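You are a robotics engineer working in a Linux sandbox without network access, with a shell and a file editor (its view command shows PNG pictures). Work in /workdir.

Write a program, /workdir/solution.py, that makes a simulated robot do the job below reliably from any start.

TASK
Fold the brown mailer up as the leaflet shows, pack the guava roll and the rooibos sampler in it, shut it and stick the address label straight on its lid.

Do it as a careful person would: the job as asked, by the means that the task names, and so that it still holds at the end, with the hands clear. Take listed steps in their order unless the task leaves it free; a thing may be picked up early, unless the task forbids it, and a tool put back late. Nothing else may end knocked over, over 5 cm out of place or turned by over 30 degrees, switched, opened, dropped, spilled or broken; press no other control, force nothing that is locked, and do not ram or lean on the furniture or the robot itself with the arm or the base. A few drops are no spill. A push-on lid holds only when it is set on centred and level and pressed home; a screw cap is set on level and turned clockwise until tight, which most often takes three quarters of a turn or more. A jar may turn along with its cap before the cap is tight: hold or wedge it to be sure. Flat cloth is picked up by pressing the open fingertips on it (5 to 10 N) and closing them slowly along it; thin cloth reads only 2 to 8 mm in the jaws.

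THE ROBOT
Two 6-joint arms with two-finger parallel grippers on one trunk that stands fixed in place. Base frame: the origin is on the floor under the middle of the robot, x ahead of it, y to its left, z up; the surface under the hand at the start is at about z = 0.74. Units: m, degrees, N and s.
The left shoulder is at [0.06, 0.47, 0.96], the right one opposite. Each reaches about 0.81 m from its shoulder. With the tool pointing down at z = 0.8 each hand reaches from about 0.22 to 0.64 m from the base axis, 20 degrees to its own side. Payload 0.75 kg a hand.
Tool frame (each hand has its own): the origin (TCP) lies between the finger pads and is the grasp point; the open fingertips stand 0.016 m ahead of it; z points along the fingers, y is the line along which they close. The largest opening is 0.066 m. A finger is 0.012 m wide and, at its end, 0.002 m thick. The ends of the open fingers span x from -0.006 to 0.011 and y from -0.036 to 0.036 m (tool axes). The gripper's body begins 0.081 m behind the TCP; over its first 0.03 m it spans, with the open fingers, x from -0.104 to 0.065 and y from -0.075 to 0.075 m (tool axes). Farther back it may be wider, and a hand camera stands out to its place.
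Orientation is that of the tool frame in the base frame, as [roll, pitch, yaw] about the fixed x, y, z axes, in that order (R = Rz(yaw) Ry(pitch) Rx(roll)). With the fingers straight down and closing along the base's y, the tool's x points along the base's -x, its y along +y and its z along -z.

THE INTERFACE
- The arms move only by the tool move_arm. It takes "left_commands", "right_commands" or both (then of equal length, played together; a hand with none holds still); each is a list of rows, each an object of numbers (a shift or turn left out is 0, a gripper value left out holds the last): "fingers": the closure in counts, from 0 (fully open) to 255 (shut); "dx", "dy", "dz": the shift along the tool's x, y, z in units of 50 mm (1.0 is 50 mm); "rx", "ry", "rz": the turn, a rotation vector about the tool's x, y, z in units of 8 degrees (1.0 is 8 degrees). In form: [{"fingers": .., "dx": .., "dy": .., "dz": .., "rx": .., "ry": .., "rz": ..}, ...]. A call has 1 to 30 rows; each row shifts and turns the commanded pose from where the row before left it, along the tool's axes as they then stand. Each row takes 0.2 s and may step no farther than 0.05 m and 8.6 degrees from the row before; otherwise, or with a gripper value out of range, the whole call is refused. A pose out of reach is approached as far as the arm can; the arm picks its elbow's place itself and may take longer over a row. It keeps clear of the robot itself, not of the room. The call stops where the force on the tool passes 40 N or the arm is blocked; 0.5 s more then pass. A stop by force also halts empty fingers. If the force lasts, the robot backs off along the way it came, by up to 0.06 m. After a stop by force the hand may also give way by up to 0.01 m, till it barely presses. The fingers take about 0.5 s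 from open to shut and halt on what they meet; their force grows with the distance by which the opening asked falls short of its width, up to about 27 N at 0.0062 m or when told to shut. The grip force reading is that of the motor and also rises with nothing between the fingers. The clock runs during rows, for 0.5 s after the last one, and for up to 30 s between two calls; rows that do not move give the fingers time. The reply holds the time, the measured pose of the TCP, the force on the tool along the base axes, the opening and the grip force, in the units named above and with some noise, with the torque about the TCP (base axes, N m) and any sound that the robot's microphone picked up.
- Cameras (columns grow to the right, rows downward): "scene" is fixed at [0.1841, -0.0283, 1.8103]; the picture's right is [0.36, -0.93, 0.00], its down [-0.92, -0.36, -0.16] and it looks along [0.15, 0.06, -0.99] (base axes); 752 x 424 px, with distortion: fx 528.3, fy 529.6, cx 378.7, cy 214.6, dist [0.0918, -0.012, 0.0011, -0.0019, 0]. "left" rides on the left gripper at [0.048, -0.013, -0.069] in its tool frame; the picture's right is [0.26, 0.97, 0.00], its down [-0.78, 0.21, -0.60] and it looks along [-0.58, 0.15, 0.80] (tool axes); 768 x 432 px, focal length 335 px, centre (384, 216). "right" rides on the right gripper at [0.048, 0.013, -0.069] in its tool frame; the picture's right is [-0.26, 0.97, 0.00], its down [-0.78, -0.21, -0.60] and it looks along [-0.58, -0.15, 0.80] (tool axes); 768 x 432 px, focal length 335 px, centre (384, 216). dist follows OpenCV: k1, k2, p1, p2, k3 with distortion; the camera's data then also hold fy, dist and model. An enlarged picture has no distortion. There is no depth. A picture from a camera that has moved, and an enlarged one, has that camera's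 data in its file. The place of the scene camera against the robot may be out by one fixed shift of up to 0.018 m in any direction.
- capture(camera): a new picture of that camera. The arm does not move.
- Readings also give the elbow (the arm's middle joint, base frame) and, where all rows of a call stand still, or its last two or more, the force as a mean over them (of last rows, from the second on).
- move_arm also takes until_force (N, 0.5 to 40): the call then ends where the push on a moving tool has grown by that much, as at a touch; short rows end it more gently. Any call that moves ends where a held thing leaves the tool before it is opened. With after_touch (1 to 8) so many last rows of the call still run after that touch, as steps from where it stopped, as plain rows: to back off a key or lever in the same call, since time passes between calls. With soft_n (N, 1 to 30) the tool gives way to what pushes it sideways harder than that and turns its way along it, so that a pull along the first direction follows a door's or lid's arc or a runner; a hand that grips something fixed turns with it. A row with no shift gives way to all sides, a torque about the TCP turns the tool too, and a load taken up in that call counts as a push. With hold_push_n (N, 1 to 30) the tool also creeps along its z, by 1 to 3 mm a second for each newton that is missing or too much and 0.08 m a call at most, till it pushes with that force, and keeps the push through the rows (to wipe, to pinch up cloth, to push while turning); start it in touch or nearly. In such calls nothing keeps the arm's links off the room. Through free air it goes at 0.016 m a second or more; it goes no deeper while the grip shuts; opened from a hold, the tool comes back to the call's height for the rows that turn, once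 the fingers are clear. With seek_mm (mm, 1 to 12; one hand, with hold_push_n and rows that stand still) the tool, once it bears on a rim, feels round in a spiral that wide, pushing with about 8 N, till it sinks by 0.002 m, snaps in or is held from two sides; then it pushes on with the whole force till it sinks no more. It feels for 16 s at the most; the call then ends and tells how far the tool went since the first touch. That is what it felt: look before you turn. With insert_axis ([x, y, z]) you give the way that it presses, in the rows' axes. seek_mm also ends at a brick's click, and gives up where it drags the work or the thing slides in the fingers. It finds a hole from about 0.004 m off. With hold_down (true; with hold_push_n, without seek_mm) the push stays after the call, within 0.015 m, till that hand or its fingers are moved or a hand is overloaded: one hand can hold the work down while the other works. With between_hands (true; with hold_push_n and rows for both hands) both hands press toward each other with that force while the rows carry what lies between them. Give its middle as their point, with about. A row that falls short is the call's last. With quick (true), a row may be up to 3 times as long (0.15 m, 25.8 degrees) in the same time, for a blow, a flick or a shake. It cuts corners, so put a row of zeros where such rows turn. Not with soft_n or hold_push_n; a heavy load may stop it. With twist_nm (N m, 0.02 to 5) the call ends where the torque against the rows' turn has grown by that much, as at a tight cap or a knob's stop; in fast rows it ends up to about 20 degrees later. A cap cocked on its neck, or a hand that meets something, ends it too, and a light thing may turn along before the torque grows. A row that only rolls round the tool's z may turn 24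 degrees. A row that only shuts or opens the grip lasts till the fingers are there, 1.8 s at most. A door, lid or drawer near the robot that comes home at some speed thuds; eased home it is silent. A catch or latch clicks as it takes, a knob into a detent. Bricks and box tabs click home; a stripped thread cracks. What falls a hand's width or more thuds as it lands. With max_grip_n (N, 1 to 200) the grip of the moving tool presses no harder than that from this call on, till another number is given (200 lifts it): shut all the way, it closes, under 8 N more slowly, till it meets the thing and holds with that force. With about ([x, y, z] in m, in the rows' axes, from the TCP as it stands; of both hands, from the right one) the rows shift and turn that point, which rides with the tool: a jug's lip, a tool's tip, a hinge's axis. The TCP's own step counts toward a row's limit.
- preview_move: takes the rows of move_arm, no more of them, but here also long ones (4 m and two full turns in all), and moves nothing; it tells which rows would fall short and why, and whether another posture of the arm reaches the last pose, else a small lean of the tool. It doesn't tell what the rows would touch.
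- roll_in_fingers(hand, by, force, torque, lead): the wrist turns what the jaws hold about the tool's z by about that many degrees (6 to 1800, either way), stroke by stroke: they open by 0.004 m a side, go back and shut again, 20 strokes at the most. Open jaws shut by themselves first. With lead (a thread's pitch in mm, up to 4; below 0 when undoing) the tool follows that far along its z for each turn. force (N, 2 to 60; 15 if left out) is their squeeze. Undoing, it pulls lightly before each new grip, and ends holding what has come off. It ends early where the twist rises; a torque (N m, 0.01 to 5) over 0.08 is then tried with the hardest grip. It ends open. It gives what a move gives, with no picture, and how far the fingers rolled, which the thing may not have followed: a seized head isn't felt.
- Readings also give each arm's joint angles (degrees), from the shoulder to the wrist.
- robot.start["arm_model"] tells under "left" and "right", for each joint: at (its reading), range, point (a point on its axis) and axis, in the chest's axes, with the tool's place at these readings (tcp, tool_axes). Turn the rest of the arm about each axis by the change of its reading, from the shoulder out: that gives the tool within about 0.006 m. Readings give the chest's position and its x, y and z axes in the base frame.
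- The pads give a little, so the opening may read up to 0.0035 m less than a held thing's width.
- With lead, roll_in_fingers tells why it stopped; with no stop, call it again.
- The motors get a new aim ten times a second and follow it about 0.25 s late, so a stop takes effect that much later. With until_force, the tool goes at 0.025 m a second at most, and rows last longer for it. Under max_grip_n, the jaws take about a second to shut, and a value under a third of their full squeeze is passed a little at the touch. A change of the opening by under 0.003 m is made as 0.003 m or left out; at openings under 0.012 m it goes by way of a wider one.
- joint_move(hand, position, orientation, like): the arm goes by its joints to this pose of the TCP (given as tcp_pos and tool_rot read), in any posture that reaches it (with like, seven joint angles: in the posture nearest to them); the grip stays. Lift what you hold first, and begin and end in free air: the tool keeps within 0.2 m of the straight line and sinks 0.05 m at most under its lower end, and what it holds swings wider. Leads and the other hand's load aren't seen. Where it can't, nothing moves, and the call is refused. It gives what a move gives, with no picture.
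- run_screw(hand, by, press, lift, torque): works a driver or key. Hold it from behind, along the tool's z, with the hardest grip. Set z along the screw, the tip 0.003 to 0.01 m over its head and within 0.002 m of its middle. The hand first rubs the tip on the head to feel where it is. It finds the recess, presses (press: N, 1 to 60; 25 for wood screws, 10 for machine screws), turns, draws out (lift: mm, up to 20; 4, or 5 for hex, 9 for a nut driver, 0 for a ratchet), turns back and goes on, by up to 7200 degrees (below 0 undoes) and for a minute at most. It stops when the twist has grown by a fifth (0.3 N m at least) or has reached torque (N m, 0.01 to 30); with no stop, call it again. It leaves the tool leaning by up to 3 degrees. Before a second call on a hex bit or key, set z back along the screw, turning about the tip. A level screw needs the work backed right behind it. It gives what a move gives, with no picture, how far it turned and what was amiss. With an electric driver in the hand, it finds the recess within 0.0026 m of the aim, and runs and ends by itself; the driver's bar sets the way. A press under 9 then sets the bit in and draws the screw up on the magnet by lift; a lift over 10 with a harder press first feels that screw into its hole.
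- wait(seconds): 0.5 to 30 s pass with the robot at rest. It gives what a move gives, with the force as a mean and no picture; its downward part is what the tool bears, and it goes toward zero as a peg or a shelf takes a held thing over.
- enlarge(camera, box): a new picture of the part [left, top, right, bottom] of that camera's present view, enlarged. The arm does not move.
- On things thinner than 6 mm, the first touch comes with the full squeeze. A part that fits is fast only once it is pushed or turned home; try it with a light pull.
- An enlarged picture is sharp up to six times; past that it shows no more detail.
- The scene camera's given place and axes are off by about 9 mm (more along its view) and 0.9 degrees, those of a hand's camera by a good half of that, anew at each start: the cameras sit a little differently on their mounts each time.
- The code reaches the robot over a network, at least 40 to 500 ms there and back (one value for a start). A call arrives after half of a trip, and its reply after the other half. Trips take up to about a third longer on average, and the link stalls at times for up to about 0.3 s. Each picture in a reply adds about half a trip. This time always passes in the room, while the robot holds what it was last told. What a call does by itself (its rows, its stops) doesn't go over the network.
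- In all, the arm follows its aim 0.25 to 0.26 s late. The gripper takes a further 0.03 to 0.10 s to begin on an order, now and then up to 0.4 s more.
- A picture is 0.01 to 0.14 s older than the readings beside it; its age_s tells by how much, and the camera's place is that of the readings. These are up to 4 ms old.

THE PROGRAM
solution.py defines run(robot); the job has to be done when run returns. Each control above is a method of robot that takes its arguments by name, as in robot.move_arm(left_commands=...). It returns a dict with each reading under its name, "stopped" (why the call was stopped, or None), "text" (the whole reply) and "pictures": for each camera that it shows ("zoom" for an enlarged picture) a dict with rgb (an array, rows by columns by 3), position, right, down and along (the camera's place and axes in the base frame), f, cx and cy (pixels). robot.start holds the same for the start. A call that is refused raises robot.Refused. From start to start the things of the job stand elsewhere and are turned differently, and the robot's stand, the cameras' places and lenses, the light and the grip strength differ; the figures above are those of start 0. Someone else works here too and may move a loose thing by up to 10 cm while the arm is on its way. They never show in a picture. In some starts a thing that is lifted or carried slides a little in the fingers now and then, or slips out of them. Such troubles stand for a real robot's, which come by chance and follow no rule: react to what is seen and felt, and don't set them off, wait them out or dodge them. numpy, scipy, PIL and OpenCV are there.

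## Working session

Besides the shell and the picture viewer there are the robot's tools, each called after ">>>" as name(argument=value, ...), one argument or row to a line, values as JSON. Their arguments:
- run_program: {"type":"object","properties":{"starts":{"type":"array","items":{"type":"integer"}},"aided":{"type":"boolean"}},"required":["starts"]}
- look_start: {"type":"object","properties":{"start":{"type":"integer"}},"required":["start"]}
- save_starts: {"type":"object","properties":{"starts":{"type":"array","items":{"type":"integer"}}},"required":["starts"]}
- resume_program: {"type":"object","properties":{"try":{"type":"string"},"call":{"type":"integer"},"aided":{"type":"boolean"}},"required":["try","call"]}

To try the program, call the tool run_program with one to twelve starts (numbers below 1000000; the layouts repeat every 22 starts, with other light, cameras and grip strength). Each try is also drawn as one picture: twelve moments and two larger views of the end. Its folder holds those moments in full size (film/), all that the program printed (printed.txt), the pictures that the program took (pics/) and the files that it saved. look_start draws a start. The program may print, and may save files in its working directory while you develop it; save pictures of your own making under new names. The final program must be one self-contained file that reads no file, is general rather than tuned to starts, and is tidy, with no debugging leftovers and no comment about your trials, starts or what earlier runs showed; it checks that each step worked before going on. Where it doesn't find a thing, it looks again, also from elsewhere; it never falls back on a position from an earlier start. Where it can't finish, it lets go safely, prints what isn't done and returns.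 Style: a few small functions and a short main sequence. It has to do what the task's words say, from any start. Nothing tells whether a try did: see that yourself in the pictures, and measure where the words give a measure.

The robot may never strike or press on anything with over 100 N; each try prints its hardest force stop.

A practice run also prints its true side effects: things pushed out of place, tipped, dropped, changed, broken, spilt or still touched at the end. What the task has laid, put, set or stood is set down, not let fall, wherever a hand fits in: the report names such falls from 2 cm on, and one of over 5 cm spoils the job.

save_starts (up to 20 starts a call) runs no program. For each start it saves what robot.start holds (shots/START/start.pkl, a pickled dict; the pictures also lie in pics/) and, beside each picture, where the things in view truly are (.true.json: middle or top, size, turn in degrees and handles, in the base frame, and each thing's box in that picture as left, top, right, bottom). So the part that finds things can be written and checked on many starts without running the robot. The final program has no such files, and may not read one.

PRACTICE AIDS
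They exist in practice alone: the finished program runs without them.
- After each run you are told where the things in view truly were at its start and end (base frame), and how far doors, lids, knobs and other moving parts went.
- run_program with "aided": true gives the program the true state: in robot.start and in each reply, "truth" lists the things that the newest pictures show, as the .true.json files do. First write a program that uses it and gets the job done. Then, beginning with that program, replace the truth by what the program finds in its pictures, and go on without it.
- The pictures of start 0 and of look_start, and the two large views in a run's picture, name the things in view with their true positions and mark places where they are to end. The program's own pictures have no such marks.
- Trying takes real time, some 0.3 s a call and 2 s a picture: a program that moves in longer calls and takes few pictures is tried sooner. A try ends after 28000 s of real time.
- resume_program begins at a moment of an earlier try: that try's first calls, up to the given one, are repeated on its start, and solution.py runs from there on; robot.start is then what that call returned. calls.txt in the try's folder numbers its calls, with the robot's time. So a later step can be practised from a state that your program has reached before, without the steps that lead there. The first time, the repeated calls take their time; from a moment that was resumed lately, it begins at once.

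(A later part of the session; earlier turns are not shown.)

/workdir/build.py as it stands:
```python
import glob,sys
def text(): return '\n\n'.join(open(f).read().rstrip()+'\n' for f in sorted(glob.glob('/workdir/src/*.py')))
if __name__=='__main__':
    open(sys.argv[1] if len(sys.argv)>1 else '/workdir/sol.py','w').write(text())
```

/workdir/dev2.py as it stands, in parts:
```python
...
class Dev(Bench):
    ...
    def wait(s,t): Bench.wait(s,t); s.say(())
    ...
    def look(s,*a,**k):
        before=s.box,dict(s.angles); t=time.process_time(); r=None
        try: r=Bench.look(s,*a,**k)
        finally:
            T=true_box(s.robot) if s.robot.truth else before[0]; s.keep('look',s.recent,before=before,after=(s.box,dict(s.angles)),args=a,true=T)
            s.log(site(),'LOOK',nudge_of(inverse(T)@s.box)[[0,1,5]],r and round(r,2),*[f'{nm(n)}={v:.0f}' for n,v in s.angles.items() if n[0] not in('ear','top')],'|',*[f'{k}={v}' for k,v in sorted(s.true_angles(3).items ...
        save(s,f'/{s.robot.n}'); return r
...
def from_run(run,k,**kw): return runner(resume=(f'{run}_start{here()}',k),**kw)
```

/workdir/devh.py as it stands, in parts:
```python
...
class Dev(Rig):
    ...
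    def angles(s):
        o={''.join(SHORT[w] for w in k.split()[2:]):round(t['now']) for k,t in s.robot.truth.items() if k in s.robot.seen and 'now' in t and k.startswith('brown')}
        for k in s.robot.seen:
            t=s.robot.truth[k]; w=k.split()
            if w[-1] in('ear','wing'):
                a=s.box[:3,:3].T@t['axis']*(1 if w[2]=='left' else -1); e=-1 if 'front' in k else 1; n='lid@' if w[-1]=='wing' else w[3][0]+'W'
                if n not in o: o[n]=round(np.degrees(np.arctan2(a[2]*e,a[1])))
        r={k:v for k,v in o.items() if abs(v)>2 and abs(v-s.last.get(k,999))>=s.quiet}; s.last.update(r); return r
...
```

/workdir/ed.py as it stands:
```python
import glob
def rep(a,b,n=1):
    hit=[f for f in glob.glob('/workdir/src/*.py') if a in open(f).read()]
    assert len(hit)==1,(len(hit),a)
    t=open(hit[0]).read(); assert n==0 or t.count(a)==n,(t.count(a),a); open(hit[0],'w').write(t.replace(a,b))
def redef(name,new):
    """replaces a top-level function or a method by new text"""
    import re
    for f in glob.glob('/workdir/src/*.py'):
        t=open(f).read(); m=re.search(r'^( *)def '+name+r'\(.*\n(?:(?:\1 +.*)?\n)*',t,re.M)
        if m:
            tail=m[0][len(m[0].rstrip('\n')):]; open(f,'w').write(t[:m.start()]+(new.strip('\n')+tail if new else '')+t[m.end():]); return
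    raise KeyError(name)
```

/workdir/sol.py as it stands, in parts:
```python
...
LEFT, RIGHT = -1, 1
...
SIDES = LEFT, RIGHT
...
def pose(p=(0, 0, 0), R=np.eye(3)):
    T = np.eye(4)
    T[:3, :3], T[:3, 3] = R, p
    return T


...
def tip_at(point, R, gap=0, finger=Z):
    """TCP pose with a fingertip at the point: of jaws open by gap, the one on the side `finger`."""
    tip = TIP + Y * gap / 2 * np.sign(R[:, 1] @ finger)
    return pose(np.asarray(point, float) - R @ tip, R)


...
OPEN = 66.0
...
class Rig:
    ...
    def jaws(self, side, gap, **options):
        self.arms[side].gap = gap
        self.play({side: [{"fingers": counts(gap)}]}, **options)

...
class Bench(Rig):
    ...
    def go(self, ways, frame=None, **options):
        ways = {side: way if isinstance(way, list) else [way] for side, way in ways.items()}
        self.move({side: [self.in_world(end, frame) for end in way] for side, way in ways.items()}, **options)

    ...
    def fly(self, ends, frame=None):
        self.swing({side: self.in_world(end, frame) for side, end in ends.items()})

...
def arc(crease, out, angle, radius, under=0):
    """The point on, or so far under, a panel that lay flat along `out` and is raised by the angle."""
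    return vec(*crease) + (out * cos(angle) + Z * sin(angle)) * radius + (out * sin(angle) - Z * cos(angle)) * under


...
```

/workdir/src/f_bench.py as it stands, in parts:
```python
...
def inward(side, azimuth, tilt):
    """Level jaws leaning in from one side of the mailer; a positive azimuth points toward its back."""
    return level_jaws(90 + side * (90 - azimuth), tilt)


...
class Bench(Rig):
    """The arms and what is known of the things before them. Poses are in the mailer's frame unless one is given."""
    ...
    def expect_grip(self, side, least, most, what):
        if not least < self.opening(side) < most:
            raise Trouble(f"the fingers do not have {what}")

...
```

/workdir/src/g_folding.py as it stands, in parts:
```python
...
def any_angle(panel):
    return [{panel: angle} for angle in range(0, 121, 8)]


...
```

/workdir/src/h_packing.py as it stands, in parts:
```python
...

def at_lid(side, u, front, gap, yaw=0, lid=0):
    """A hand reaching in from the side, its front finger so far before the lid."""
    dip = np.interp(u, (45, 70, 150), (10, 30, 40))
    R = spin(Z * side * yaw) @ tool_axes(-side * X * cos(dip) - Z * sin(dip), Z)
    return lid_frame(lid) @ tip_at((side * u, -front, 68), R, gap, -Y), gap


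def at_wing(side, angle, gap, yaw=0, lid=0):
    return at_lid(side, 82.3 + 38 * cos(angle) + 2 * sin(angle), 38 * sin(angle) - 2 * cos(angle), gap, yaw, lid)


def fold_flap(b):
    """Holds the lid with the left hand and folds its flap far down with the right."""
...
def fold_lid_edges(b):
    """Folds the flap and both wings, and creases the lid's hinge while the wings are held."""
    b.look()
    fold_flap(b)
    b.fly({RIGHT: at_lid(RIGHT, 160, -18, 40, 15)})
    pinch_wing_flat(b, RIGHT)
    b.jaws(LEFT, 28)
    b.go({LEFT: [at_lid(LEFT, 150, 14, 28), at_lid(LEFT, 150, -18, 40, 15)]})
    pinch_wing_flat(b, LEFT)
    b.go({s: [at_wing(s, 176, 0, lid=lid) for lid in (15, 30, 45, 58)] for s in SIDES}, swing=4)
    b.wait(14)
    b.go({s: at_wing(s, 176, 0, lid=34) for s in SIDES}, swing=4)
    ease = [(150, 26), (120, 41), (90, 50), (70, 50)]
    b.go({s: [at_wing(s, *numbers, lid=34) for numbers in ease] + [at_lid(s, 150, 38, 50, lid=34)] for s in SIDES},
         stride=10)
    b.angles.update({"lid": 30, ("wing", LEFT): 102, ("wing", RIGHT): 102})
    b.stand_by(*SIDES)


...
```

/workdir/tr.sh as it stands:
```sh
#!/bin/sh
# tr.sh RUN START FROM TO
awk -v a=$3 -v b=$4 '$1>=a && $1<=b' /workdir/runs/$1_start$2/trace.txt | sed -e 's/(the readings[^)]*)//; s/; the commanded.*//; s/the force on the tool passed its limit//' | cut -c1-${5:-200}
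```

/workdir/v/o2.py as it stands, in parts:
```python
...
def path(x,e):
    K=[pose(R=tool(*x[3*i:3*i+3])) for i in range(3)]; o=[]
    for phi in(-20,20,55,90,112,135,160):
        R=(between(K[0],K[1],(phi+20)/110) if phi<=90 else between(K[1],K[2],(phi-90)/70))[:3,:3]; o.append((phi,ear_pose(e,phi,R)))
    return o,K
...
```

```bash
cd /workdir && head -3 runs/071_start112/calls.txt; tail -1 runs/071_start112/calls.txt; grep -n -i -A14 "def flap" ops.py v/s_pack.py | head -60; ls runs/071_start112/film
```

```text
1 0.2 s preview_move
2 4.3 s move_arm
3 4.5 s enlarge
921 1080.3 s move_arm
ops.py:85:def flap_pose(phi,az,r=42): return tip_at(arc(vec(50,56.6,170),Y,90+phi,r,4),inward(1,az,58))
ops.py-86-def tuck_pose(lam,at_a,gap,a=50,s=1,lean=35,u=15):
ops.py-87-    R=spin(X*(lam+at_a-90))@inward(s,0,lean)
ops.py-88-    return tip_at(carry(lid_frame(lam),(s*u,1.5,109.5-a)),R,gap,Y),gap
ops.py-89-def label_grip(pitch,lean,cam=1):
ops.py-90-    return spin(-X*pitch)@spin(Z*lean)@tool_axes(Y,X*cam)
ops.py-91-def hzoom(b,side,P,w):
ops.py-92-    if type(b).__name__=="Dry": return
ops.py-93-    a=b.arms[side]; C=b.where(side)@a.mount; q=carry(inverse(C),P); x,y=384+335*q[0]/q[2],216+335*q[1]/q[2]; w=w*335/q[2]; h=w*432/768; x=np.clip(x,w/2,767-w/2); y=np.clip(y,h/2,431-h/2)
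ops.py-94-    r=b.robot.enlarge(camera=a.name,box=[int(v) for v in(x-w/2,y-h/2,x+w/2,y+h/2)]); b.keep(a.name,r['pictures']['zoom'])
ops.py-95-def lsay(b,tag):
ops.py-96-    o=[]
ops.py-97-    for k in('address label','label feeder'):
ops.py-98-        t=b.robot.truth[k]; o.append(f"{k[:5]}{'' if k in b.robot.seen else '?'} {np.round(carry(inverse(b.box),np.array(t['centre'])*1000-TABLE))} y{t['yaw']} t{t['tilt']} {t['foot_top_z']}")
ops.py-99-    T=inverse(b.box)@b.where(1); print(tag,carry(T,TIP).round(),b.box[:3,:3].T@b.read(1,'wrist_force'),f'g{b.opening(1):.1f}',*o)
00_0s.png
01_43s.png
02_93s.png
03_117s.png
04_169s.png
05_241s.png
06_358s.png
07_512s.png
08_704s.png
09_829s.png
10_971s.png
11_1080s.png
```

View /workdir/runs/071_start112/film.png

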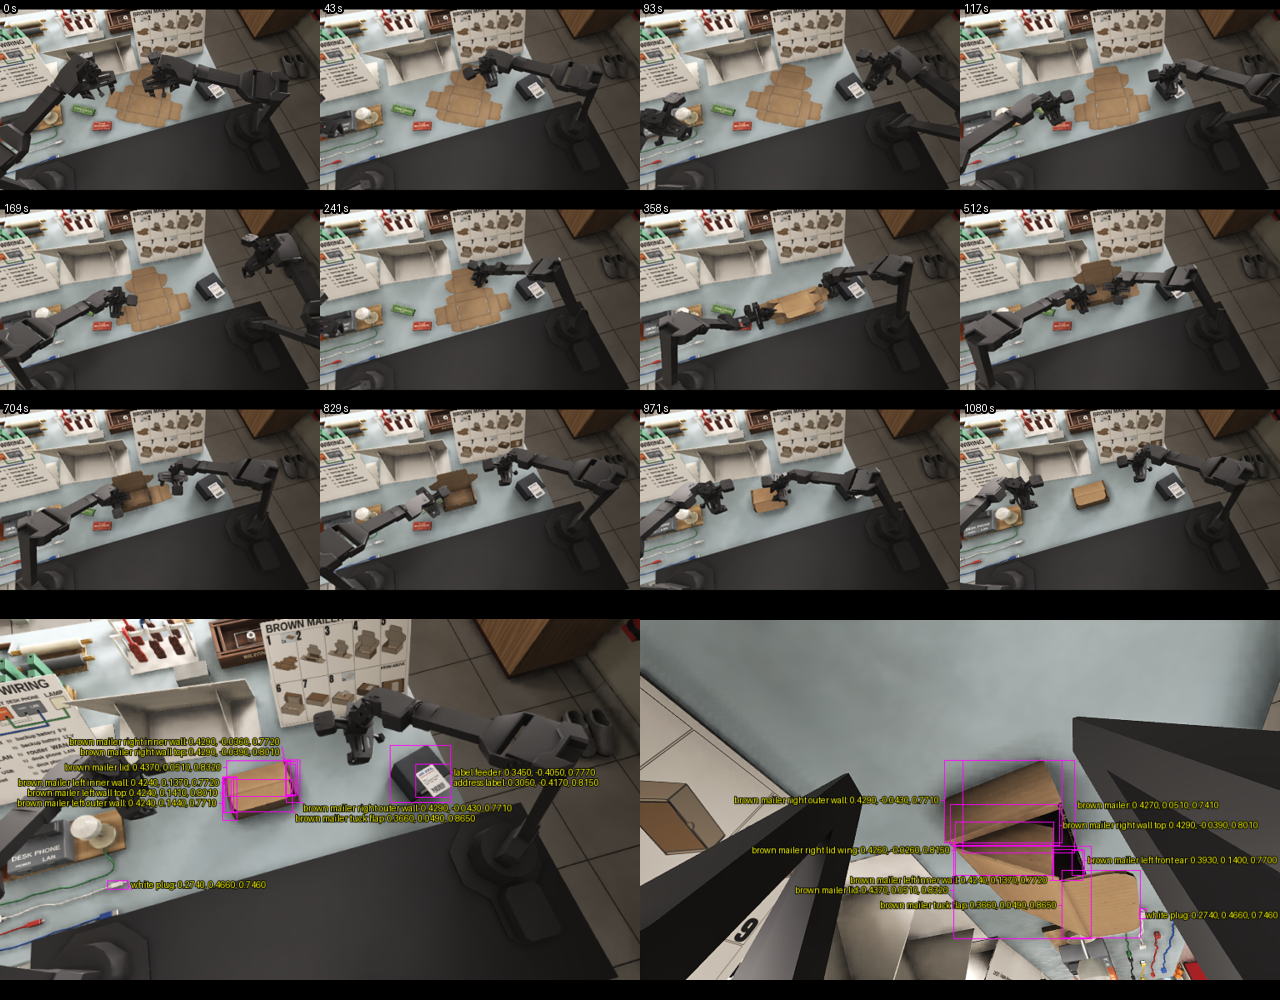

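```bash
cd /workdir && grep -n -B6 -A8 "flap_pose" v/s_pack.py | cut -c1-220 | head -40; grep -i -A12 "flap\|fl" runs/049_start21/printed.txt | cut -c1-200 | head -30
```

```text
3-CK='tray'
4-def main(b):
5-    b.locate(); b.expect(wallb=90,wallf=90,**{k+s:90 for k in('outer','top','inner') for s in 'LR'})
6-    shift(b,-1,flat_pose(375,20,-90)); b.go({-1:wall_pose(-1)}); b.jaws(-1,40); lift_off(b,-1,80)
7-    pack(b,'guava roll',40,9,3,19); b.zoom((0,20,60),420)
8-    pack(b,'rooibos sampler',46,16,20,23); b.zoom((0,20,60),420); b.mark('packed')
9:    b.fly({-1:(on_lid(-1,160,14,28)),1:(pose((30,15,40))@flap_pose(-20,-15),0)})
10-    b.go({-1:on_lid(-1,66,14,28)},stride=15); b.jaws(-1,0); b.say('held',-1); b.locate()
11:    b.go({1:flap_pose(-20,-15)})
12:    for p,a in((20,-15),(55,-8),(90,0),(120,10),(150,20)): b.expect(flap=p); b.go({1:flap_pose(p,a)},stride=10,tag='flap')
13:    b.wait(6); b.go({1:[flap_pose(120,10),flap_pose(85,0),pose((100,0,15))@flap_pose(85,0)]},tag='off'); b.expect(flap=88); b.mark('flap')
14-    b.fly({1:on_lid(1,160,-18,40,yaw=15)}); b.go({1:wing_sweep(1,-25,40,15)})
15-    for a in((20,45,15),(55,50,10),(90,50,5),(120,38,0),(150,23,0),(176,0,0)): b.expect(wingR=a[0]); b.go({1:wing_sweep(1,*a)},stride=8,tag='wing')
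16-    b.zoom((0,20,90),480); b.jaws(-1,28); b.go({-1:[on_lid(-1,150,14,28),on_lid(-1,150,-18,40,yaw=15),wing_sweep(-1,-25,40,15)]},tag='round')
17-    for a in((20,45,15),(55,50,10),(90,50,5),(120,37,0)): b.expect(wingL=a[0]); b.go({-1:wing_sweep(-1,*a)},stride=8,tag='wing')
18-    b.mark('wings')
19-    for l in(20,45): b.expect(lid=l); b.go({-1:wing_sweep(-1,120,37,0,lam=l),1:wing_sweep(1,176,0,0,lam=l)},swing=4,tag='lid')
20-    b.go({s:[wing_sweep(s,g,k,0,lam=45) for g,k in((120,39),(90,48),(70,48))]+[on_lid(s,135,38,48,45)] for s in(-1,1)},stride=10,rest=2,tag='let go'); b.zoom((0,20,60),420); b.mark('ajar')
21-run=runner(main,CK)
[495] flap R e[ 5  2 -4] F[-8 17 -3] g0 [ 0 -3  2] y-91 Tuck=6 lid@=91
[497] flap R e[6 6 8] F[-6 16  2] g0 [-1 -3  1] y-93 Lid=4 Tuck=15 bW=91 lid@=95
[498] flap R e[ 4  5 17] F[-4 13  6] g0 [-1 -3  1] y-93 Tuck=48
[499] flap R e[ 0 -1 19] F[-3  4  4] g0 [ 1 -5  2] y-91 Tuck=97 lid@=91
[500] flap R e[ 1 -5  3] F[0 0 6] g0 [ 2 -1  2] y-88 t1 Tuck=143
[509] off R e[ 5 -5 -3] F[-6  9 -5] g0 [ 2 -1  2] y-88 Tuck=84
CKPT flap 049_start21 call 229
[518] wing R e[ 2 -2 -1] F[-4 13 -9] g46 [ 0 -5  1] y-91 RLidG=11
[519] wing R e[ 4 -1  0] F[ 0 13 -8] g48 [-1 -6  1] y-92 RLidG=42
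[520] wing R e[ 4 -1 -1] F[-2 12 -8] g48 [-1 -5  1] y-91 RLidG=85
[522] wing R e[ 5 -2 -2] F[-3 10 -9] g38 [ 0 -3  2] y-90 RLidG=117
[523] wing R e[3 0 0] F[ 9 -8  5] g21 [0 0 2] y-89 RLidG=150
[524] wing R e[5 3 0] F[ 13 -10   7] g6 [-3  1  2] y-90 RLidG=172 lid@=89
[527] round L e[ 0 -2 -3] F[ -4 -12   6] g40 [-7 -3  1] y-90 
[529] wing L e[-1  0 -3] F[ 3 15 -8] g46 [-8 -4  1] y-89 LLidG=24
[530] wing L e[-3  3 -4] F[ -1  13 -10] g49 [-8 -4  1] y-89 LLidG=58
[532] wing L e[-2  0 -3] F[ 1 11 -8] g49 [-8 -5  1] y-89 LLidG=100
[533] wing L e[-2  0 -4] F[  1  10 -10] g37 [-8 -4  1] y-90 LLidG=129
CKPT wings 049_start21 call 244
```

```bash
cd /workdir
python - <<'EOF'
from ed import *
redef('fold_flap','''def fold_flap(b):
    """Holds the lid with the left hand and folds its flap far down with the right, ahead by what the lid yields."""
    def behind(angle, ahead, azimuth):
        return tip_at(arc((50, 56.6, 170), Y, 90 + angle, 40, -ahead), inward(RIGHT, azimuth, 58))

    start, end = behind(-20, -4, -15), behind(85, -4, 0)
    b.fly({LEFT: at_lid(LEFT, 165, 14, 34), RIGHT: (pose((30, 15, 40)) @ start, 0)})
    b.go({LEFT: at_lid(LEFT, 66, 14, 28)}, stride=15)
    b.jaws(LEFT, 0)
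    b.expect_grip(LEFT, 1, 12, "the lid")
    b.go({RIGHT: start})
    sweep = [(0, 20, -15), (25, 24, -12), (50, 20, -6), (80, 12, 0), (110, 8, 10), (142, 4, 20)]
    b.go({RIGHT: [behind(*numbers) for numbers in sweep]}, stride=10)
    b.wait(8)
    b.go({RIGHT: [behind(120, -4, 10), end, pose((100, 0, 15)) @ end]})
    b.angles["flap"] = 85
    b.look(any_angle("flap"))
''')
EOF
cat >> dev2.py <<'EOF'
SPLIT=()
def _go(s,ways,frame=None,**k):
    if sys._getframe(1).f_code.co_name in SPLIT and all(isinstance(w,list) for w in ways.values()):
        for ends in zip(*ways.values()): Bench.go(s,dict(zip(ways,ends)),frame,**k)
    else: Bench.go(s,ways,frame,**k)
Dev.go=_go
EOF
cat > solution.py <<'EOF'
import sys; sys.path.insert(0,'/workdir')
import dev2
from dev2 import *
dev2.SPLIT=('fold_flap','fold_lid_edges')
run=from_run('071',12)
EOF
```

```text
(no output)
```

>>> resume_program(
  try="071_start112",
  call=713,
  aided=true,
)

```text
start 112: the program ran to its end; ended at 1097 s after 241 calls; force stops 0; side effects: none; picture: runs/072_start112/film.png
truly, at the start (base frame, m): brown mailer middle [0.355, -0.009, 0.741], turned -117.0 degrees; guava roll middle [0.417, 0.327, 0.748], turned 60.0 degrees; brown mailer inside top [0.359, -0.011, 0.743], turned -117.0 degrees; rooibos sampler middle [0.297, 0.241, 0.749], turned -104.0 degrees; address label middle [0.305, -0.417, 0.815], turned -74.0 degrees; brown mailer right outer wall middle [0.299, -0.119, 0.741], turned to -0.0 degrees (shut 90.0, open 0.0); brown mailer right front ear middle [0.227, -0.072, 0.741], turned to -0.0 degrees (shut 90.0, open 0.0); brown mailer right wall top middle [0.284, -0.148, 0.741], turned to 0.0 degrees (shut 90.0, open 0.0); brown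 mailer left front ear middle [0.333, 0.132, 0.741], turned to -0.0 degrees (shut 90.0, open 0.0); brown mailer right inner wall middle [0.269, -0.176, 0.741], turned to 0.0 degrees (shut 90.0, open 0.0); brown mailer left outer wall middle [0.412, 0.1, 0.741], turned to -0.0 degrees (shut 90.0, open 0.0); brown mailer right back ear middle [0.378, -0.15, 0.741], turned to 0.0 degrees (shut 90.0, open 0.0); brown mailer front wall middle [0.279, 0.03, 0.741], turned to 0.0 degrees (shut 90.0, open 0.0); brown mailer left wall top middle [0.427, 0.129, 0.741], turned to 0.0 degrees (shut 90.0, open 0.0); brown mailer left inner wall middle [0.442, 0.158, 0.741], turned to 0.0 degrees (shut 90.0, open 0.0); brown mailer back wall middle [0.432, -0.049, 0.741], turned to -0.0 degrees (shut 90.0, open 0.0)
truly, at the end (base frame, m): brown mailer middle [0.423, 0.084, 0.741], turned -87.0 degrees; guava roll middle [0.431, 0.079, 0.751], turned -84.0 degrees; address label middle [0.305, -0.417, 0.815], turned -74.0 degrees; brown mailer left lid wing middle [0.417, 0.166, 0.819], turned to 88.7 degrees (shut 90.0, open 0.0); brown mailer left wall top middle [0.418, 0.174, 0.801], turned to 85.7 degrees (shut 90.0, open 0.0); brown mailer right wall top middle [0.428, -0.006, 0.801], turned to 82.5 degrees (shut 90.0, open 0.0); brown mailer right lid wing middle [0.426, 0.007, 0.819], turned to 103.3 degrees (shut 90.0, open 0.0); brown mailer left outer wall middle [0.418, 0.178, 0.771], turned to 89.5 degrees (shut 90.0, open 0.0); brown mailer right outer wall middle [0.428, -0.009, 0.771], turned to 89.6 degrees (shut 90.0, open 0.0); brown mailer left inner wall middle [0.419, 0.17, 0.772], turned to 93.6 degrees (shut 90.0, open 0.0); brown mailer left front ear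 middle [0.387, 0.173, 0.77], turned to 89.5 degrees (shut 90.0, open 0.0); brown mailer right front ear middle [0.396, -0.007, 0.77], turned to 89.5 degrees (shut 90.0, open 0.0); brown mailer right inner wall middle [0.428, -0.002, 0.772], turned to 96.7 degrees (shut 90.0, open 0.0); white plug middle [0.274, 0.466, 0.746], turned -179.0 degrees; brown mailer tuck flap middle [0.367, 0.081, 0.871], turned to 37.3 degrees (shut 90.0, open 0.0); brown mailer lid middle [0.436, 0.085, 0.835], turned to 49.6 degrees (shut 90.0, open 0.0)
truly, parts that move: brown mailer right outer wall turns from 90 (shut) to 0 (open) degrees: -0 at the start, -0 to 89.6 on the way, 89.6 at the end; brown mailer right front ear turns from 90 (shut) to 0 (open) degrees: -0 at the start, -0 to 89.5 on the way, 89.5 at the end; brown mailer right wall top turns from 90 (shut) to 0 (open) degrees: 0 at the start, 0 to 82.5 on the way, 82.5 at the end; brown mailer left front ear turns from 90 (shut) to 0 (open) degrees: -0 at the start, -0 to 89.5 on the way, 89.5 at the end; brown mailer right inner wall turns from 90 (shut) to 0 (open) degrees: 0 at the start, 0 to 96.9 on the way, 96.7 at the end; brown mailer left outer wall turns from 90 (shut) to 0 (open) degrees: -0 at the start, -0 to 89.5 on the way, 89.5 at the end; brown mailer right back ear turns from 90 (shut) to 0 (open) degrees: 0 at the start, 0 to 89.5 on the way, 89.5 at the end; brown mailer front wall turns from 90 (shut) to 0 (open) degrees: 0 at the start, 0 to 90.7 on the way, 89.5 at the end
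820 Trying to shut the lid: the lid does not stay shut
862 Trying to shut the lid: the lid does not stay shut
904 Trying to shut the lid: the lid does not stay shut
946 Trying to shut the lid: the lid does not stay shut
FAILED 13 shut the lid
```

```bash
cd /workdir && ./tr.sh 072 112 713 990 150 | grep -v "stand_by" | sed 's/outerL.*innerR=[0-9]*//'
```

```text
713 ## 12 fold the flap and the wings t=880 box (391,16,-89)
716 fold_lid_:1337 LOOK [-1.7 -3.6  0.1] 0.95 wallb=90 lid=-2 wallf=89 wingL=12  | LG=11 LWT=86 LfE=90 LiW=94 
719 fold_flap:1315 L(-164,59,128)e(1,-1,-1)F(-3,-10,2)g34.0 R(82,90,244)e(2,1,-3)F(7,-16,-2)g0.0 B(2,4,1,-0) 
721 fold_flap:1316 L(-64,54,128)e(2,-2,-1)F(-6,-10,4)g27.9 B(2,4,1,-0) 
723 fold_flap:1317 L(-63,54,128)e(3,-3,-0)F(-5,-9,4)g1.7 B(2,2,1,-1) LG=5 
725 fold_flap:1319 R(52,75,204)e(2,1,-2)F(-0,2,5)g0.0 B(1,1,1,-1) 
727 fold_flap:1321 R(56,40,205)e(6,4,-5)F(-8,18,-4)g0.0 B(2,-4,2,-4) Tuck=8 
729 fold_flap:1321 R(55,27,204)e(5,9,7)F(-4,15,2)g0.0 B(-0,-4,1,-6) Lid=4 Tuck=13 
731 fold_flap:1321 R(53,22,197)e(3,9,17)F(-5,13,6)g0.0 B(-0,-4,1,-6) Tuck=25 
733 fold_flap:1321 R(52,24,187)e(2,9,22)F(-3,13,7)g0.0 B(-0,-4,1,-6) Tuck=37 
735 fold_flap:1321 R(51,31,178)e(1,10,29)F(-1,9,10)g0.0 B(-0,-4,2,-6) Tuck=52 
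737 fold_flap:1321 R(48,45,173)e(-2,10,37)F(7,1,24)g0.0 B(-2,-4,2,-6) Tuck=65 
738 fold_flap:1322 B(-2,-4,2,-6) 
740 fold_flap:1323 R(51,28,174)e(1,8,20)F(1,-0,1)g0.0 B(-0,-5,2,-8) Tuck=51 
742 fold_flap:1323 R(51,24,182)e(1,6,5)F(4,-5,4)g0.0 B(-1,-8,1,-8) Tuck=45 
744 fold_flap:1323 R(149,17,191)e(-1,-0,-2)F(-6,10,-4)g0.0 B(2,-4,2,-2) Lid=0 Tuck=37 
747 fold_flap:1325 LOOK [-0.8 -2.8  0.3] 0.92 wallb=89 lid=0 wallf=90 wingL=5  flap=48 | LG=5 LWT=86 LbE=90 Lf
749 fold_lid_:1339 R(155,94,128)e(1,0,-1)F(3,-13,2)g40.1 B(2,3,2,0) 
751 pinch_win:1330 R(110,94,129)e(-0,0,0)F(4,-8,3)g40.1 B(1,3,2,0) 
753 pinch_win:1331 R(51,59,128)e(6,7,-1)F(13,-8,5)g6.1 B(-5,7,2,-1) RG=172 
755 fold_lid_:1341 L(-65,59,129)e(4,-2,0)F(-4,-4,2)g27.9 B(-11,3,2,-1) 
757 fold_lid_:1342 L(-149,56,128)e(1,-0,-1)F(4,9,-6)g27.9 B(-11,3,2,-2) 
759 fold_lid_:1342 L(-144,94,127)e(0,-0,-1)F(-4,-14,2)g39.8 B(-11,3,2,-2) 
761 pinch_win:1330 L(-110,93,127)e(0,-1,-2)F(-6,-13,3)g39.8 B(-11,3,2,-2) 
763 pinch_win:1331 L(-51,56,128)e(-7,4,-1)F(-14,-12,7)g7.1 B(-5,5,2,0) LG=172 
765 fold_lid_:1344 L(-51,40,125)e(-6,6,-0)F(-6,10,-7)g7.1 R(50,41,125)e(6,7,0)F(5,9,-8)g5.4 B(-5,8,2,0) Lid=12 
767 fold_lid_:1344 L(-51,25,118)e(-6,6,1)F(-6,10,-5)g7.1 R(50,26,118)e(6,7,1)F(4,9,-6)g5.4 B(-5,9,2,-1) Lid=27 
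769 fold_lid_:1344 L(-51,12,106)e(-6,7,1)F(-9,6,6)g7.1 R(50,13,107)e(6,8,2)F(12,2,8)g5.4 B(-5,10,1,0) Lid=43 
771 fold_lid_:1344 L(-51,4,93)e(-6,8,1)F(-10,5,5)g7.1 R(50,5,95)e(5,8,2)F(11,3,6)g5.4 B(-5,12,1,0) Lid=56 
772 fold_lid_:1345 B(-5,12,1,0) 
774 fold_lid_:1346 L(-51,22,114)e(-7,7,-0)F(-12,-3,-1)g7.1 R(50,23,115)e(5,9,0)F(11,-5,-0)g5.4 B(-5,11,1,-1) Lid=33 
776 fold_lid_:1348 L(-49,10,114)e(1,-2,1)F(3,7,-7)g26.9 R(50,11,112)e(-0,-1,-1)F(-5,8,-9)g25.5 B(-6,7,1,0) LG=153 RG=140 
778 fold_lid_:1348 L(-63,6,109)e(2,-2,-0)F(4,9,-8)g41.8 R(65,7,108)e(0,-0,-1)F(-5,8,-8)g40.8 B(-17,2,1,-4) LG=131 RG=103 
780 fold_lid_:1348 L(-84,8,109)e(1,0,-0)F(6,8,-9)g50.0 R(85,6,108)e(1,-2,-1)F(-5,8,-8)g50.0 B(-21,1,1,-7) LG=97 Lid=28 
782 fold_lid_:1348 L(-95,9,110)e(2,-2,-1)F(6,7,-10)g50.0 R(97,10,111)e(-0,-0,-0)F(-5,6,-9)g50.0 B(-31,2,1,-7) 
784 fold_lid_:1348 L(-147,5,108)e(3,-3,-1)F(4,9,-3)g50.3 R(149,7,110)e(-1,-1,0)F(-5,7,-8)g50.0 B(-77,1,2,-5) LG=88 
786 ## 13 shut the lid t=976 box (384,15,-91)
789 shut_lid:1360 LOOK [34.2 -4.5  0. ] 0.57 wallb=89 lid=34 wallf=90 wingL=107  flap=45 wingR=102 | LG=88 LWT
791 shut_lid:1361 R(116,20,163)e(1,2,-1)F(9,-10,0)g66.0 B(-34,5,1,-0) 
793 shut_lid:1362 R(15,8,136)e(-0,0,2)F(-17,15,-2)g66.0 B(-34,5,1,-0) Lid=38 
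795 shut_lid:1367 R(15,-1,127)e(-0,2,-1)F(-16,14,-2)g66.0 B(-34,5,1,-0) Lid=46 
797 shut_lid:1367 R(15,-13,115)e(-0,2,2)F(-13,10,-0)g63.2 B(-34,6,1,-0) Lid=57 
799 shut_lid:1367 R(14,-13,102)e(-1,-1,2)F(-12,8,-2)g46.9 B(-37,17,1,3) Lid=68 
801 shut_lid:1367 R(14,-17,91)e(-1,0,2)F(-12,8,-3)g46.9 B(-37,18,1,3) Lid=75 
803 shut_lid:1367 R(14,-19,84)e(-1,1,3)F(-12,8,-4)g46.6 B(-37,18,1,3) Lid=79 
805 shut_lid:1367 R(13,-20,83)e(-2,2,10)F(-6,4,5)g46.6 B(-38,19,1,3) Tuck=45 
807 shut_lid:1367 R(15,-29,79)e(-0,4,2)F(9,-6,5)g66.0 B(-38,18,1,3) Tuck=37 
809 shut_lid:1367 R(14,-30,75)e(-1,6,6)F(-2,3,11)g66.0 B(-38,18,1,3) 
811 shut_lid:1367 R(12,-30,74)e(-3,6,14)F(3,1,13)g66.0 B(-39,19,1,3) 
813 shut_lid:1368 R(13,-30,73)e(-2,6,12)F(7,-3,20)g66.0 B(-39,19,1,3) 
815 shut_lid:1370 R(17,-34,111)e(2,2,1)F(0,-0,-6)g66.0 B(-35,15,1,2) Lid=60 
820 shut_lid:1372 LOOK [-2.3 -4.8  0.6] 0.97 wallb=90 lid=49 wallf=89 wingL=108  flap=36 wingR=107 | LG=89 LWT
820 !! Trying to shut the lid: the lid does not stay shut
822 let_go:792 L(-175,-34,160)e(0,-0,0)F(2,3,-5)g66.0 B(2,5,1,-0) 
826 let_go:792 R(292,-26,159)e(2,-0,-1)F(-8,9,-4)g66.0 B(2,5,1,-0) 
831 shut_lid:1360 LOOK [-0.6 -4.3  0.6] 0.98 wallb=91 lid=49 wallf=89 wingL=108  flap=36 wingR=111 | LG=89 LWT
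833 shut_lid:1361 R(117,19,161)e(2,1,-3)F(11,-16,-0)g66.0 B(1,4,1,-0) 
835 shut_lid:1362 R(18,9,130)e(3,1,-4)F(-3,3,5)g66.0 B(1,4,1,-0) 
837 shut_lid:1367 R(16,-2,127)e(1,0,-1)F(7,-7,-3)g66.0 B(1,4,1,-0) 
839 shut_lid:1367 R(14,-12,115)e(-1,3,3)F(-18,16,-3)g62.9 B(1,4,1,-0) Lid=56 
841 shut_lid:1367 R(12,-14,105)e(-3,-2,5)F(-16,10,-2)g47.6 B(1,10,1,1) Lid=67 
843 shut_lid:1367 R(12,-19,94)e(-3,-1,5)F(-15,10,-4)g47.6 B(0,11,1,1) Lid=74 
845 shut_lid:1367 R(11,-21,87)e(-4,-1,6)F(-13,9,-3)g47.6 B(0,11,1,1) Lid=80 
847 shut_lid:1367 R(8,-23,88)e(-7,-1,15)F(-10,6,0)g47.6 B(0,11,1,1) 
849 shut_lid:1367 R(13,-31,81)e(-2,2,4)F(12,-9,3)g66.0 B(0,11,1,1) Lid=76 
851 shut_lid:1367 R(13,-33,75)e(-2,3,7)F(-2,2,6)g66.0 B(0,12,1,1) Lid=80 
853 shut_lid:1367 R(10,-32,74)e(-5,4,13)F(2,2,10)g66.0 B(-2,12,1,1) 
855 shut_lid:1368 R(11,-32,72)e(-4,3,12)F(-1,0,21)g66.0 B(-2,12,1,1) 
857 shut_lid:1370 R(13,-33,114)e(-2,3,3)F(1,-0,-6)g66.0 B(3,9,1,1) Lid=60 
862 shut_lid:1372 LOOK [-3.2 -3.   0.3] 0.99 wallb=91 lid=49 wallf=89 wingL=111  flap=36 wingR=115 | LG=89 LWT
862 !! Trying to shut the lid: the lid does not stay shut
864 let_go:792 L(-258,-22,158)e(1,-1,-2)F(5,11,-2)g66.0 B(3,3,1,-0) 
868 let_go:792 R(251,-33,158)e(-1,-2,-2)F(-9,9,-2)g66.0 B(3,3,1,-0) 
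873 shut_lid:1360 LOOK [-1.1 -3.6  0.1] 0.98 wallb=91 lid=49 wallf=89 wingL=112  flap=36 wingR=119 | LG=89 LWT
875 shut_lid:1361 R(116,19,164)e(1,1,0)F(10,-17,-2)g66.0 B(1,4,1,-0) Lid=49 
877 shut_lid:1362 R(17,8,132)e(2,-0,-2)F(13,-15,1)g66.0 B(1,4,1,-0) 
879 shut_lid:1367 R(16,-2,126)e(1,1,-2)F(8,-8,2)g66.0 B(1,4,1,-0) 
881 shut_lid:1367 R(14,-12,117)e(-1,2,4)F(-16,16,-2)g61.9 B(1,5,1,-0) Lid=56 
883 shut_lid:1367 R(11,-14,107)e(-4,-1,8)F(-14,13,-3)g47.3 B(0,14,1,-0) Lid=66 
885 shut_lid:1367 R(11,-17,96)e(-4,0,7)F(-13,12,-4)g47.3 B(-1,15,1,-0) Lid=74 
887 shut_lid:1367 R(11,-20,89)e(-4,0,7)F(-13,11,-4)g47.3 B(-1,16,1,-0) Lid=79 
889 shut_lid:1367 R(9,-20,87)e(-6,2,14)F(-9,9,-0)g46.9 B(-2,17,1,-0) 
891 shut_lid:1367 R(11,-32,83)e(-4,2,6)F(13,-9,4)g66.0 B(-2,18,1,-0) Lid=74 
893 shut_lid:1367 R(10,-33,76)e(-5,2,7)F(-0,1,4)g66.0 B(-2,18,1,-0) Lid=80 
895 shut_lid:1367 R(9,-32,74)e(-6,4,13)F(-3,4,10)g65.6 B(-4,18,1,-0) 
897 shut_lid:1368 R(9,-33,73)e(-6,3,13)F(-3,2,19)g66.0 B(-4,18,1,-0) 
899 shut_lid:1370 R(12,-35,116)e(-3,1,5)F(-0,-1,-5)g66.0 B(0,15,1,-0) Lid=59 
904 shut_lid:1372 LOOK [-2.8 -4.1  0.4] 0.99 wallb=90 lid=50 wallf=89 wingL=113  flap=36 wingR=123 | LG=89 LWT
904 !! Trying to shut the lid: the lid does not stay shut
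906 let_go:792 L(-255,-23,158)e(1,-2,-2)F(-4,-10,-2)g66.0 B(3,4,1,0) 
910 let_go:792 R(255,-40,162)e(0,-1,2)F(-9,10,-3)g66.0 B(3,4,1,0) 
915 shut_lid:1360 LOOK [-1.2 -3.8  0.3] 0.98 wallb=91 lid=49 wallf=89 wingL=114  flap=36 wingR=126 | LG=89 LWT
917 shut_lid:1361 R(115,20,166)e(0,2,1)F(12,-19,-1)g66.0 B(1,4,1,0) Lid=49 
919 shut_lid:1362 R(14,6,132)e(-1,-2,-2)F(16,-18,1)g66.0 B(1,4,1,0) 
921 shut_lid:1367 R(15,1,132)e(-0,3,5)F(17,-17,1)g66.0 B(1,4,1,0) 
923 shut_lid:1367 R(15,-10,118)e(-0,4,6)F(-18,19,-3)g61.9 B(1,5,1,0) Lid=55 
925 shut_lid:1367 R(12,-12,108)e(-3,1,9)F(-15,14,-1)g47.3 B(2,12,1,0) Lid=65 
927 shut_lid:1367 R(12,-17,98)e(-3,1,9)F(-14,11,-3)g47.3 B(2,13,1,0) Lid=73 
929 shut_lid:1367 R(10,-19,90)e(-5,2,9)F(-13,11,-4)g47.3 B(2,14,1,0) Lid=78 
931 shut_lid:1367 R(8,-20,88)e(-7,2,15)F(-12,8,-1)g47.3 B(2,15,1,1) Lid=81 
933 shut_lid:1367 R(12,-30,83)e(-3,3,7)F(11,-11,2)g66.0 B(2,15,1,1) Lid=74 
935 shut_lid:1367 R(12,-32,77)e(-3,4,9)F(-4,3,4)g66.0 B(2,15,1,1) Lid=78 
937 shut_lid:1367 R(11,-31,74)e(-4,5,13)F(-0,2,9)g66.0 B(-0,16,1,1) 
939 shut_lid:1368 R(11,-32,73)e(-4,4,12)F(7,-3,18)g66.0 B(-0,16,1,1) Lid=81 
941 shut_lid:1370 R(13,-33,118)e(-2,3,8)F(0,-0,-6)g66.0 B(4,13,1,0) Lid=58 
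946 shut_lid:1372 LOOK [-2.  -3.7  0.4] 0.97 wallb=91 lid=50 wallf=89 wingL=115  flap=34 wingR=129 | LG=89 LWT
946 !! Trying to shut the lid: the lid does not stay shut
948 let_go:792 L(-260,-15,158)e(1,-2,-2)F(-2,-11,-2)g66.0 B(2,4,1,-0) 
952 let_go:792 R(252,-43,162)e(2,1,2)F(-8,10,-2)g66.0 B(2,4,1,-0) 
```

```bash
cd /workdir && python - <<'EOF'
from ed import *
rep("return tip_at(arc((50, 56.6, 170), Y, 90 + angle, 40, -ahead), inward(RIGHT, azimuth, 58))","return tip_at(arc((0, 56.6, 170), Y, 90 + angle, 43, -ahead), inward(RIGHT, azimuth, 48))")
rep("def at_lid(side, u, front, gap, yaw=0, lid=0):","def at_lid(side, u, front, gap, yaw=0, lid=0, along=68):")
rep("tip_at((side * u, -front, 68), R, gap, -Y), gap","tip_at((side * u, -front, along), R, gap, -Y), gap")
rep("at_lid(LEFT, 165, 14, 34), RIGHT","at_lid(LEFT, 165, 14, 34, along=80), RIGHT")
rep("at_lid(LEFT, 66, 14, 28)}","at_lid(LEFT, 60, 14, 28, along=80)}")
rep("pose((100, 0, 15)) @ end","pose((150, 0, 15)) @ end")
rep('''    ease = [(150, 26), (120, 41), (90, 50), (70, 50)]
    b.go({s: [at_wing(s, *numbers, lid=34) for numbers in ease] + [at_lid(s, 150, 38, 50, lid=34)] for s in SIDES},
         stride=10)
''','''    ease = [(52, 22, 30), (58, 40, 50), (66, 54, OPEN), (100, 54, OPEN), (150, 50, OPEN)]
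    b.go({s: [at_lid(s, *numbers, lid=28) for numbers in ease] for s in SIDES}, stride=10)
''')
rep("at_wing(s, 176, 0, lid=34)","at_wing(s, 176, 0, lid=28)")
EOF
sed -n 1,200p dry2.py | cut -c1-200
```

```text
"""dry run of the integrated program on a perfect robot; clearances by source line, worst over layouts"""
import sys,pickle,os,traceback
sys.path[:0]=['/workdir','/workdir/v']
import build; open('/workdir/sol.py','w').write(build.text())
import sol; from sol import *
import check; from lay import layout
from scipy.spatial import cKDTree
SRC=open('/workdir/sol.py').read().split('\n'); REP={}
def site():
    fs=[f for f in traceback.extract_stack() if f.filename.endswith('sol.py') and f.name not in('go','fly','move','swing','attempt','lift','<lambda>')]
    return '>'.join(f'{f.name}:{f.lineno}' for f in fs[-2:]),any(f.name=='swing' for f in traceback.extract_stack())
def note(at,what,val,L):
    r=REP.setdefault(at,{}).setdefault(what,{}); r[L]=min(val,r.get(L,1e9))
class Fake:
    class Refused(Exception): pass
    def __init__(s,L): s.start=pickle.load(open(f'/workdir/shots/{L}/start.pkl','rb'))
    def move_arm(s,**k): return s.start
    wait=move_arm
def sdist(P,T,h):
    Q=carry(inverse(T),P); Q[:,:2]=abs(Q[:,:2]); Q-=h; return (np.linalg.norm(np.maximum(Q,0),axis=1)+np.minimum(Q.max(1),0)).min()
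class Dry(Bench):
    def __init__(s,L):
        super().__init__(Fake(L)); s.L=L; tr=layout(L); s.T={n:flat_pose(*np.array(t['centre'][:2])*1000,t['yaw']) for n,t in tr.items() if 'centre' in t and 'yaw' in t}; s.dragged=False; s.ys=[]; s.g
    def where(s,k): return s.arms[k].goal if s.arms[k].goal is not None else Rig.where(s,k)
    def opening(s,k): return s.arms[k].gap
    def expect_grip(s,*a): pass
    def settle(s,*a): pass
    def read(s,k,w): return np.array([0,0,30.]) if w=='wrist_force' else Bench.read(s,k,w)
    def hand_view(s,k): pass
    def scene_view(s,*a): pass
    def calibrate(s,*a): pass
    def look(s,states=()):
        s.clicks=1
        for n in (states[0] if states else ()): s.angles.setdefault(n,43 if n[0]=='outer' else 0)
    def clear_place(s,*a): s.dragged=True; T=Bench.clear_place(s,*a); s.ys.append(int(T[1,3])); s.want=T; return T
    def spot_blank(s): return None,s.want if s.dragged else s.T['brown mailer']
    def spot(s,thing,*a): s.places[thing]=s.T[thing.name]; return True
    def swing(s,ends):
        try: Rig.swing(s,ends)
        except Trouble as e:
            for k,end in ends.items():
                T,g=end if isinstance(end,tuple) else (end,s.arms[k].gap); s.feasible(site()[0],k,T); s.arms[k].goal,s.arms[k].gap=T,g
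            if 'swing' in str(e): note(site()[0],'FLIP',0,s.L)
    def feasible(s,at,k,T):
        a=s.arms[k]; n='LR'[k>0]
        try: q=a.joints_for(T)
        except Trouble: q=a.solve(T); note(at,n+'.FAIL',0,s.L)
        l=np.linalg.norm(nudge_of(inverse(T)@a.true_pose(q))[3:]); m=np.minimum(q-JOINT_RANGE[0],JOINT_RANGE[1]-q); m[1:3]+=8
        if l>.1: note(at,n+'.lean',-l,s.L)
        if m.min()<8: note(at,f'{n}.q{m.argmin()}',m.min(),s.L)
        if q[4]<14: note(at,f'{n}.sing',q[4],s.L)
        return True
    def shove(s,side,point,way,lean):
        n=min(('guava roll','rooibos sampler','address label'),key=lambda n:np.linalg.norm(s.T[n][:2,3]-point[:2])); t=s.target; s.target=['feeder' if side>0 else n.split()[0]]
        Bench.shove(s,side,point,way,lean); s.T[n]=pose(way*(.7 if side>0 else 1))@s.T[n]; s.ys.append(f'{n[0]}{np.linalg.norm(way):.0f}'); s.target=t
    def move(s,ways,**kw):
        tr=s.track(ways,25,10); n=len(next(iter(tr.values()))); at,sw=site()
        for i in sorted({*range(n-1,0,-max(1,n//7))}):
            H={k:tr[k][i] if k in tr else (s.arms[k].goal,s.arms[k].gap) for k in s.arms}; C={}
            for k,(T,g) in H.items():
                ok=s.feasible(at,k,T) if k in tr else np.linalg.norm(T[:3,3]-T[:3,2]*199.7-s.arms[k].shoulder)<604
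                C[k]={p:P[::3] for p,P in check.cloud(k,T,g,s.arms[k] if ok else None).items()}
            PP=panel_poses(s.angles); O={'feeder':(s.T['address label']@pose(42*Y),(60,59,75)),'label':(s.T['address label'],(30,41,76)),'guava':(s.T['guava roll'],(63,20,17)),'rooibos':(s.T['rooibos 
            for k in tr:
                nm='LR'[k>0]
                for p,P in C[k].items():
                    fin=p in('f+','f-'); p='f' if fin else p
                    if not fin and P[:,2].min()<10: note(at,f'{nm}.{p}/table',P[:,2].min(),s.L)
                    d=sdist(P,pose((-10,0,0)),(200,900,93))
                    if d<15: note(at,f'{nm}.{p}/plate',d,s.L)
                    if P[:,0].max()>640: note(at,f'{nm}/far',660-P[:,0].max(),s.L)
                    if P[:,2].min()<95:
                        for o,(T,h) in O.items():
                            if o in s.gone or (fin and o in s.target): continue
                            d=sdist(P,T,h)
                            if d<10: note(at,f'{nm}.{p}/{o}',d,s.L)
                    if sw or 'pick' in at or 'pack' in at or 'shove' in at:
                        for name in PANELS:
                            if abs(PP[name]-np.eye(4)).max()<.01 or np.linalg.norm(P.mean(0)-carry(s.box@PP[name],[*np.mean(PANELS[name][3],0),0]))>260: continue
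                            d=check.panel_dist(P,name,s.box@PP[name]).min()
                            if d<14: note(at,f'{nm}.{p}/{check.nm(name)}',d,s.L)
            A,B=(np.vstack(list(C[k].values()))[::2] for k in SIDES); d=cKDTree(A).query(B,distance_upper_bound=30)[0].min()
            if d<20: note(at,'hands',d,s.L)
        try: Rig.move(s,ways,**kw)
        except Trouble as e:
            if 'swing' in str(e): note(at,'FLIP',0,s.L)
            for k in tr: s.arms[k].goal,s.arms[k].gap=tr[k][-1]
sol.balance=lambda v:0; sol.sight_camera=lambda *a,**k:(np.eye(4),)
def one(L):
    REP.clear(); b=Dry(L); lo,hi=map(int,os.environ.get('ST','0-99').split('-'))
    for i,(what,f,*a) in enumerate(STEPS):
        b.target=[o for o in('guava','rooibos','label') if o in what and 'find' not in what]; keep=set(REP)
        if i>hi: break
        try: f(b,*a)
        except Trouble as e: note(what,str(e),0,L)
        b.gone|=set(b.target)
        if i<lo: REP.clear()
    return b.ys,dict(REP)
if __name__=='__main__':
    from multiprocessing import Pool
    Ls=[int(x) for x in sys.argv[1:]] or list(range(22)); R=Pool(2).map(one,Ls); ALL={}
    print(*[f'{L}:{r[0]}' for L,r in zip(Ls,R)] if os.environ.get('YS') else '')
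    for _,r in R:
        for at in r:
            for w in r[at]: ALL.setdefault(at,{}).setdefault(w,{}).update(r[at][w])
    for at in sorted(ALL,key=lambda a:int(a.split(':')[1].split('>')[0]) if ':' in a else 0):
        print(at,*[f"{w}={min(v.values()):.0f}@{min(v,key=v.get)}"+(f'x{len(v)}' if len(v)>1 else '') for w,v in ALL[at].items()])
```

```bash
cd /workdir && sed -i 's/def spot(s,thing,\*a): s.places/def spot(s,thing,*a,**k): s.places/' dry2.py && ST=12-12 OMP_NUM_THREADS=1 python dry2.py 0 2 5 12 | cut -c1-200
cat >> dev2.py <<'EOF'
def once():
    global attempt
    def attempt(b,what,step,*d):
        try: step(b,*d); return True
        except Trouble as t: sol.print(f'Trying to {what}: {t}')
EOF
cat > solution.py <<'EOF'
import sys; sys.path.insert(0,'/workdir')
import dev2
from dev2 import *
dev2.SPLIT=('fold_flap','fold_lid_edges'); once()
run=from_run('071',12)
EOF
cat > tr.sh <<'EOF'
#!/bin/sh
# tr.sh RUN START FROM TO
awk -v a=$3 -v b=$4 '$1>=a && $1<=b' /workdir/runs/$1_start$2/trace.txt | grep -v " stand_by" | sed -e 's/(the readings[^)]*)//; s/; the commanded.*//; s/the force on the tool passed its limit//; s/outerL.*innerR=[0-9]*//; s/^\([0-9]*\) \([a-z_]\{1,6\}\)[a-z_]*:/\1 \2:/' | cut -c1-${5:-200}
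EOF
```

```text
fold_lid_edges:1338>fold_flap:1315 R.f/flap=3@12x4
fold_lid_edges:1338>fold_flap:1319 R.lean=-0@0
```

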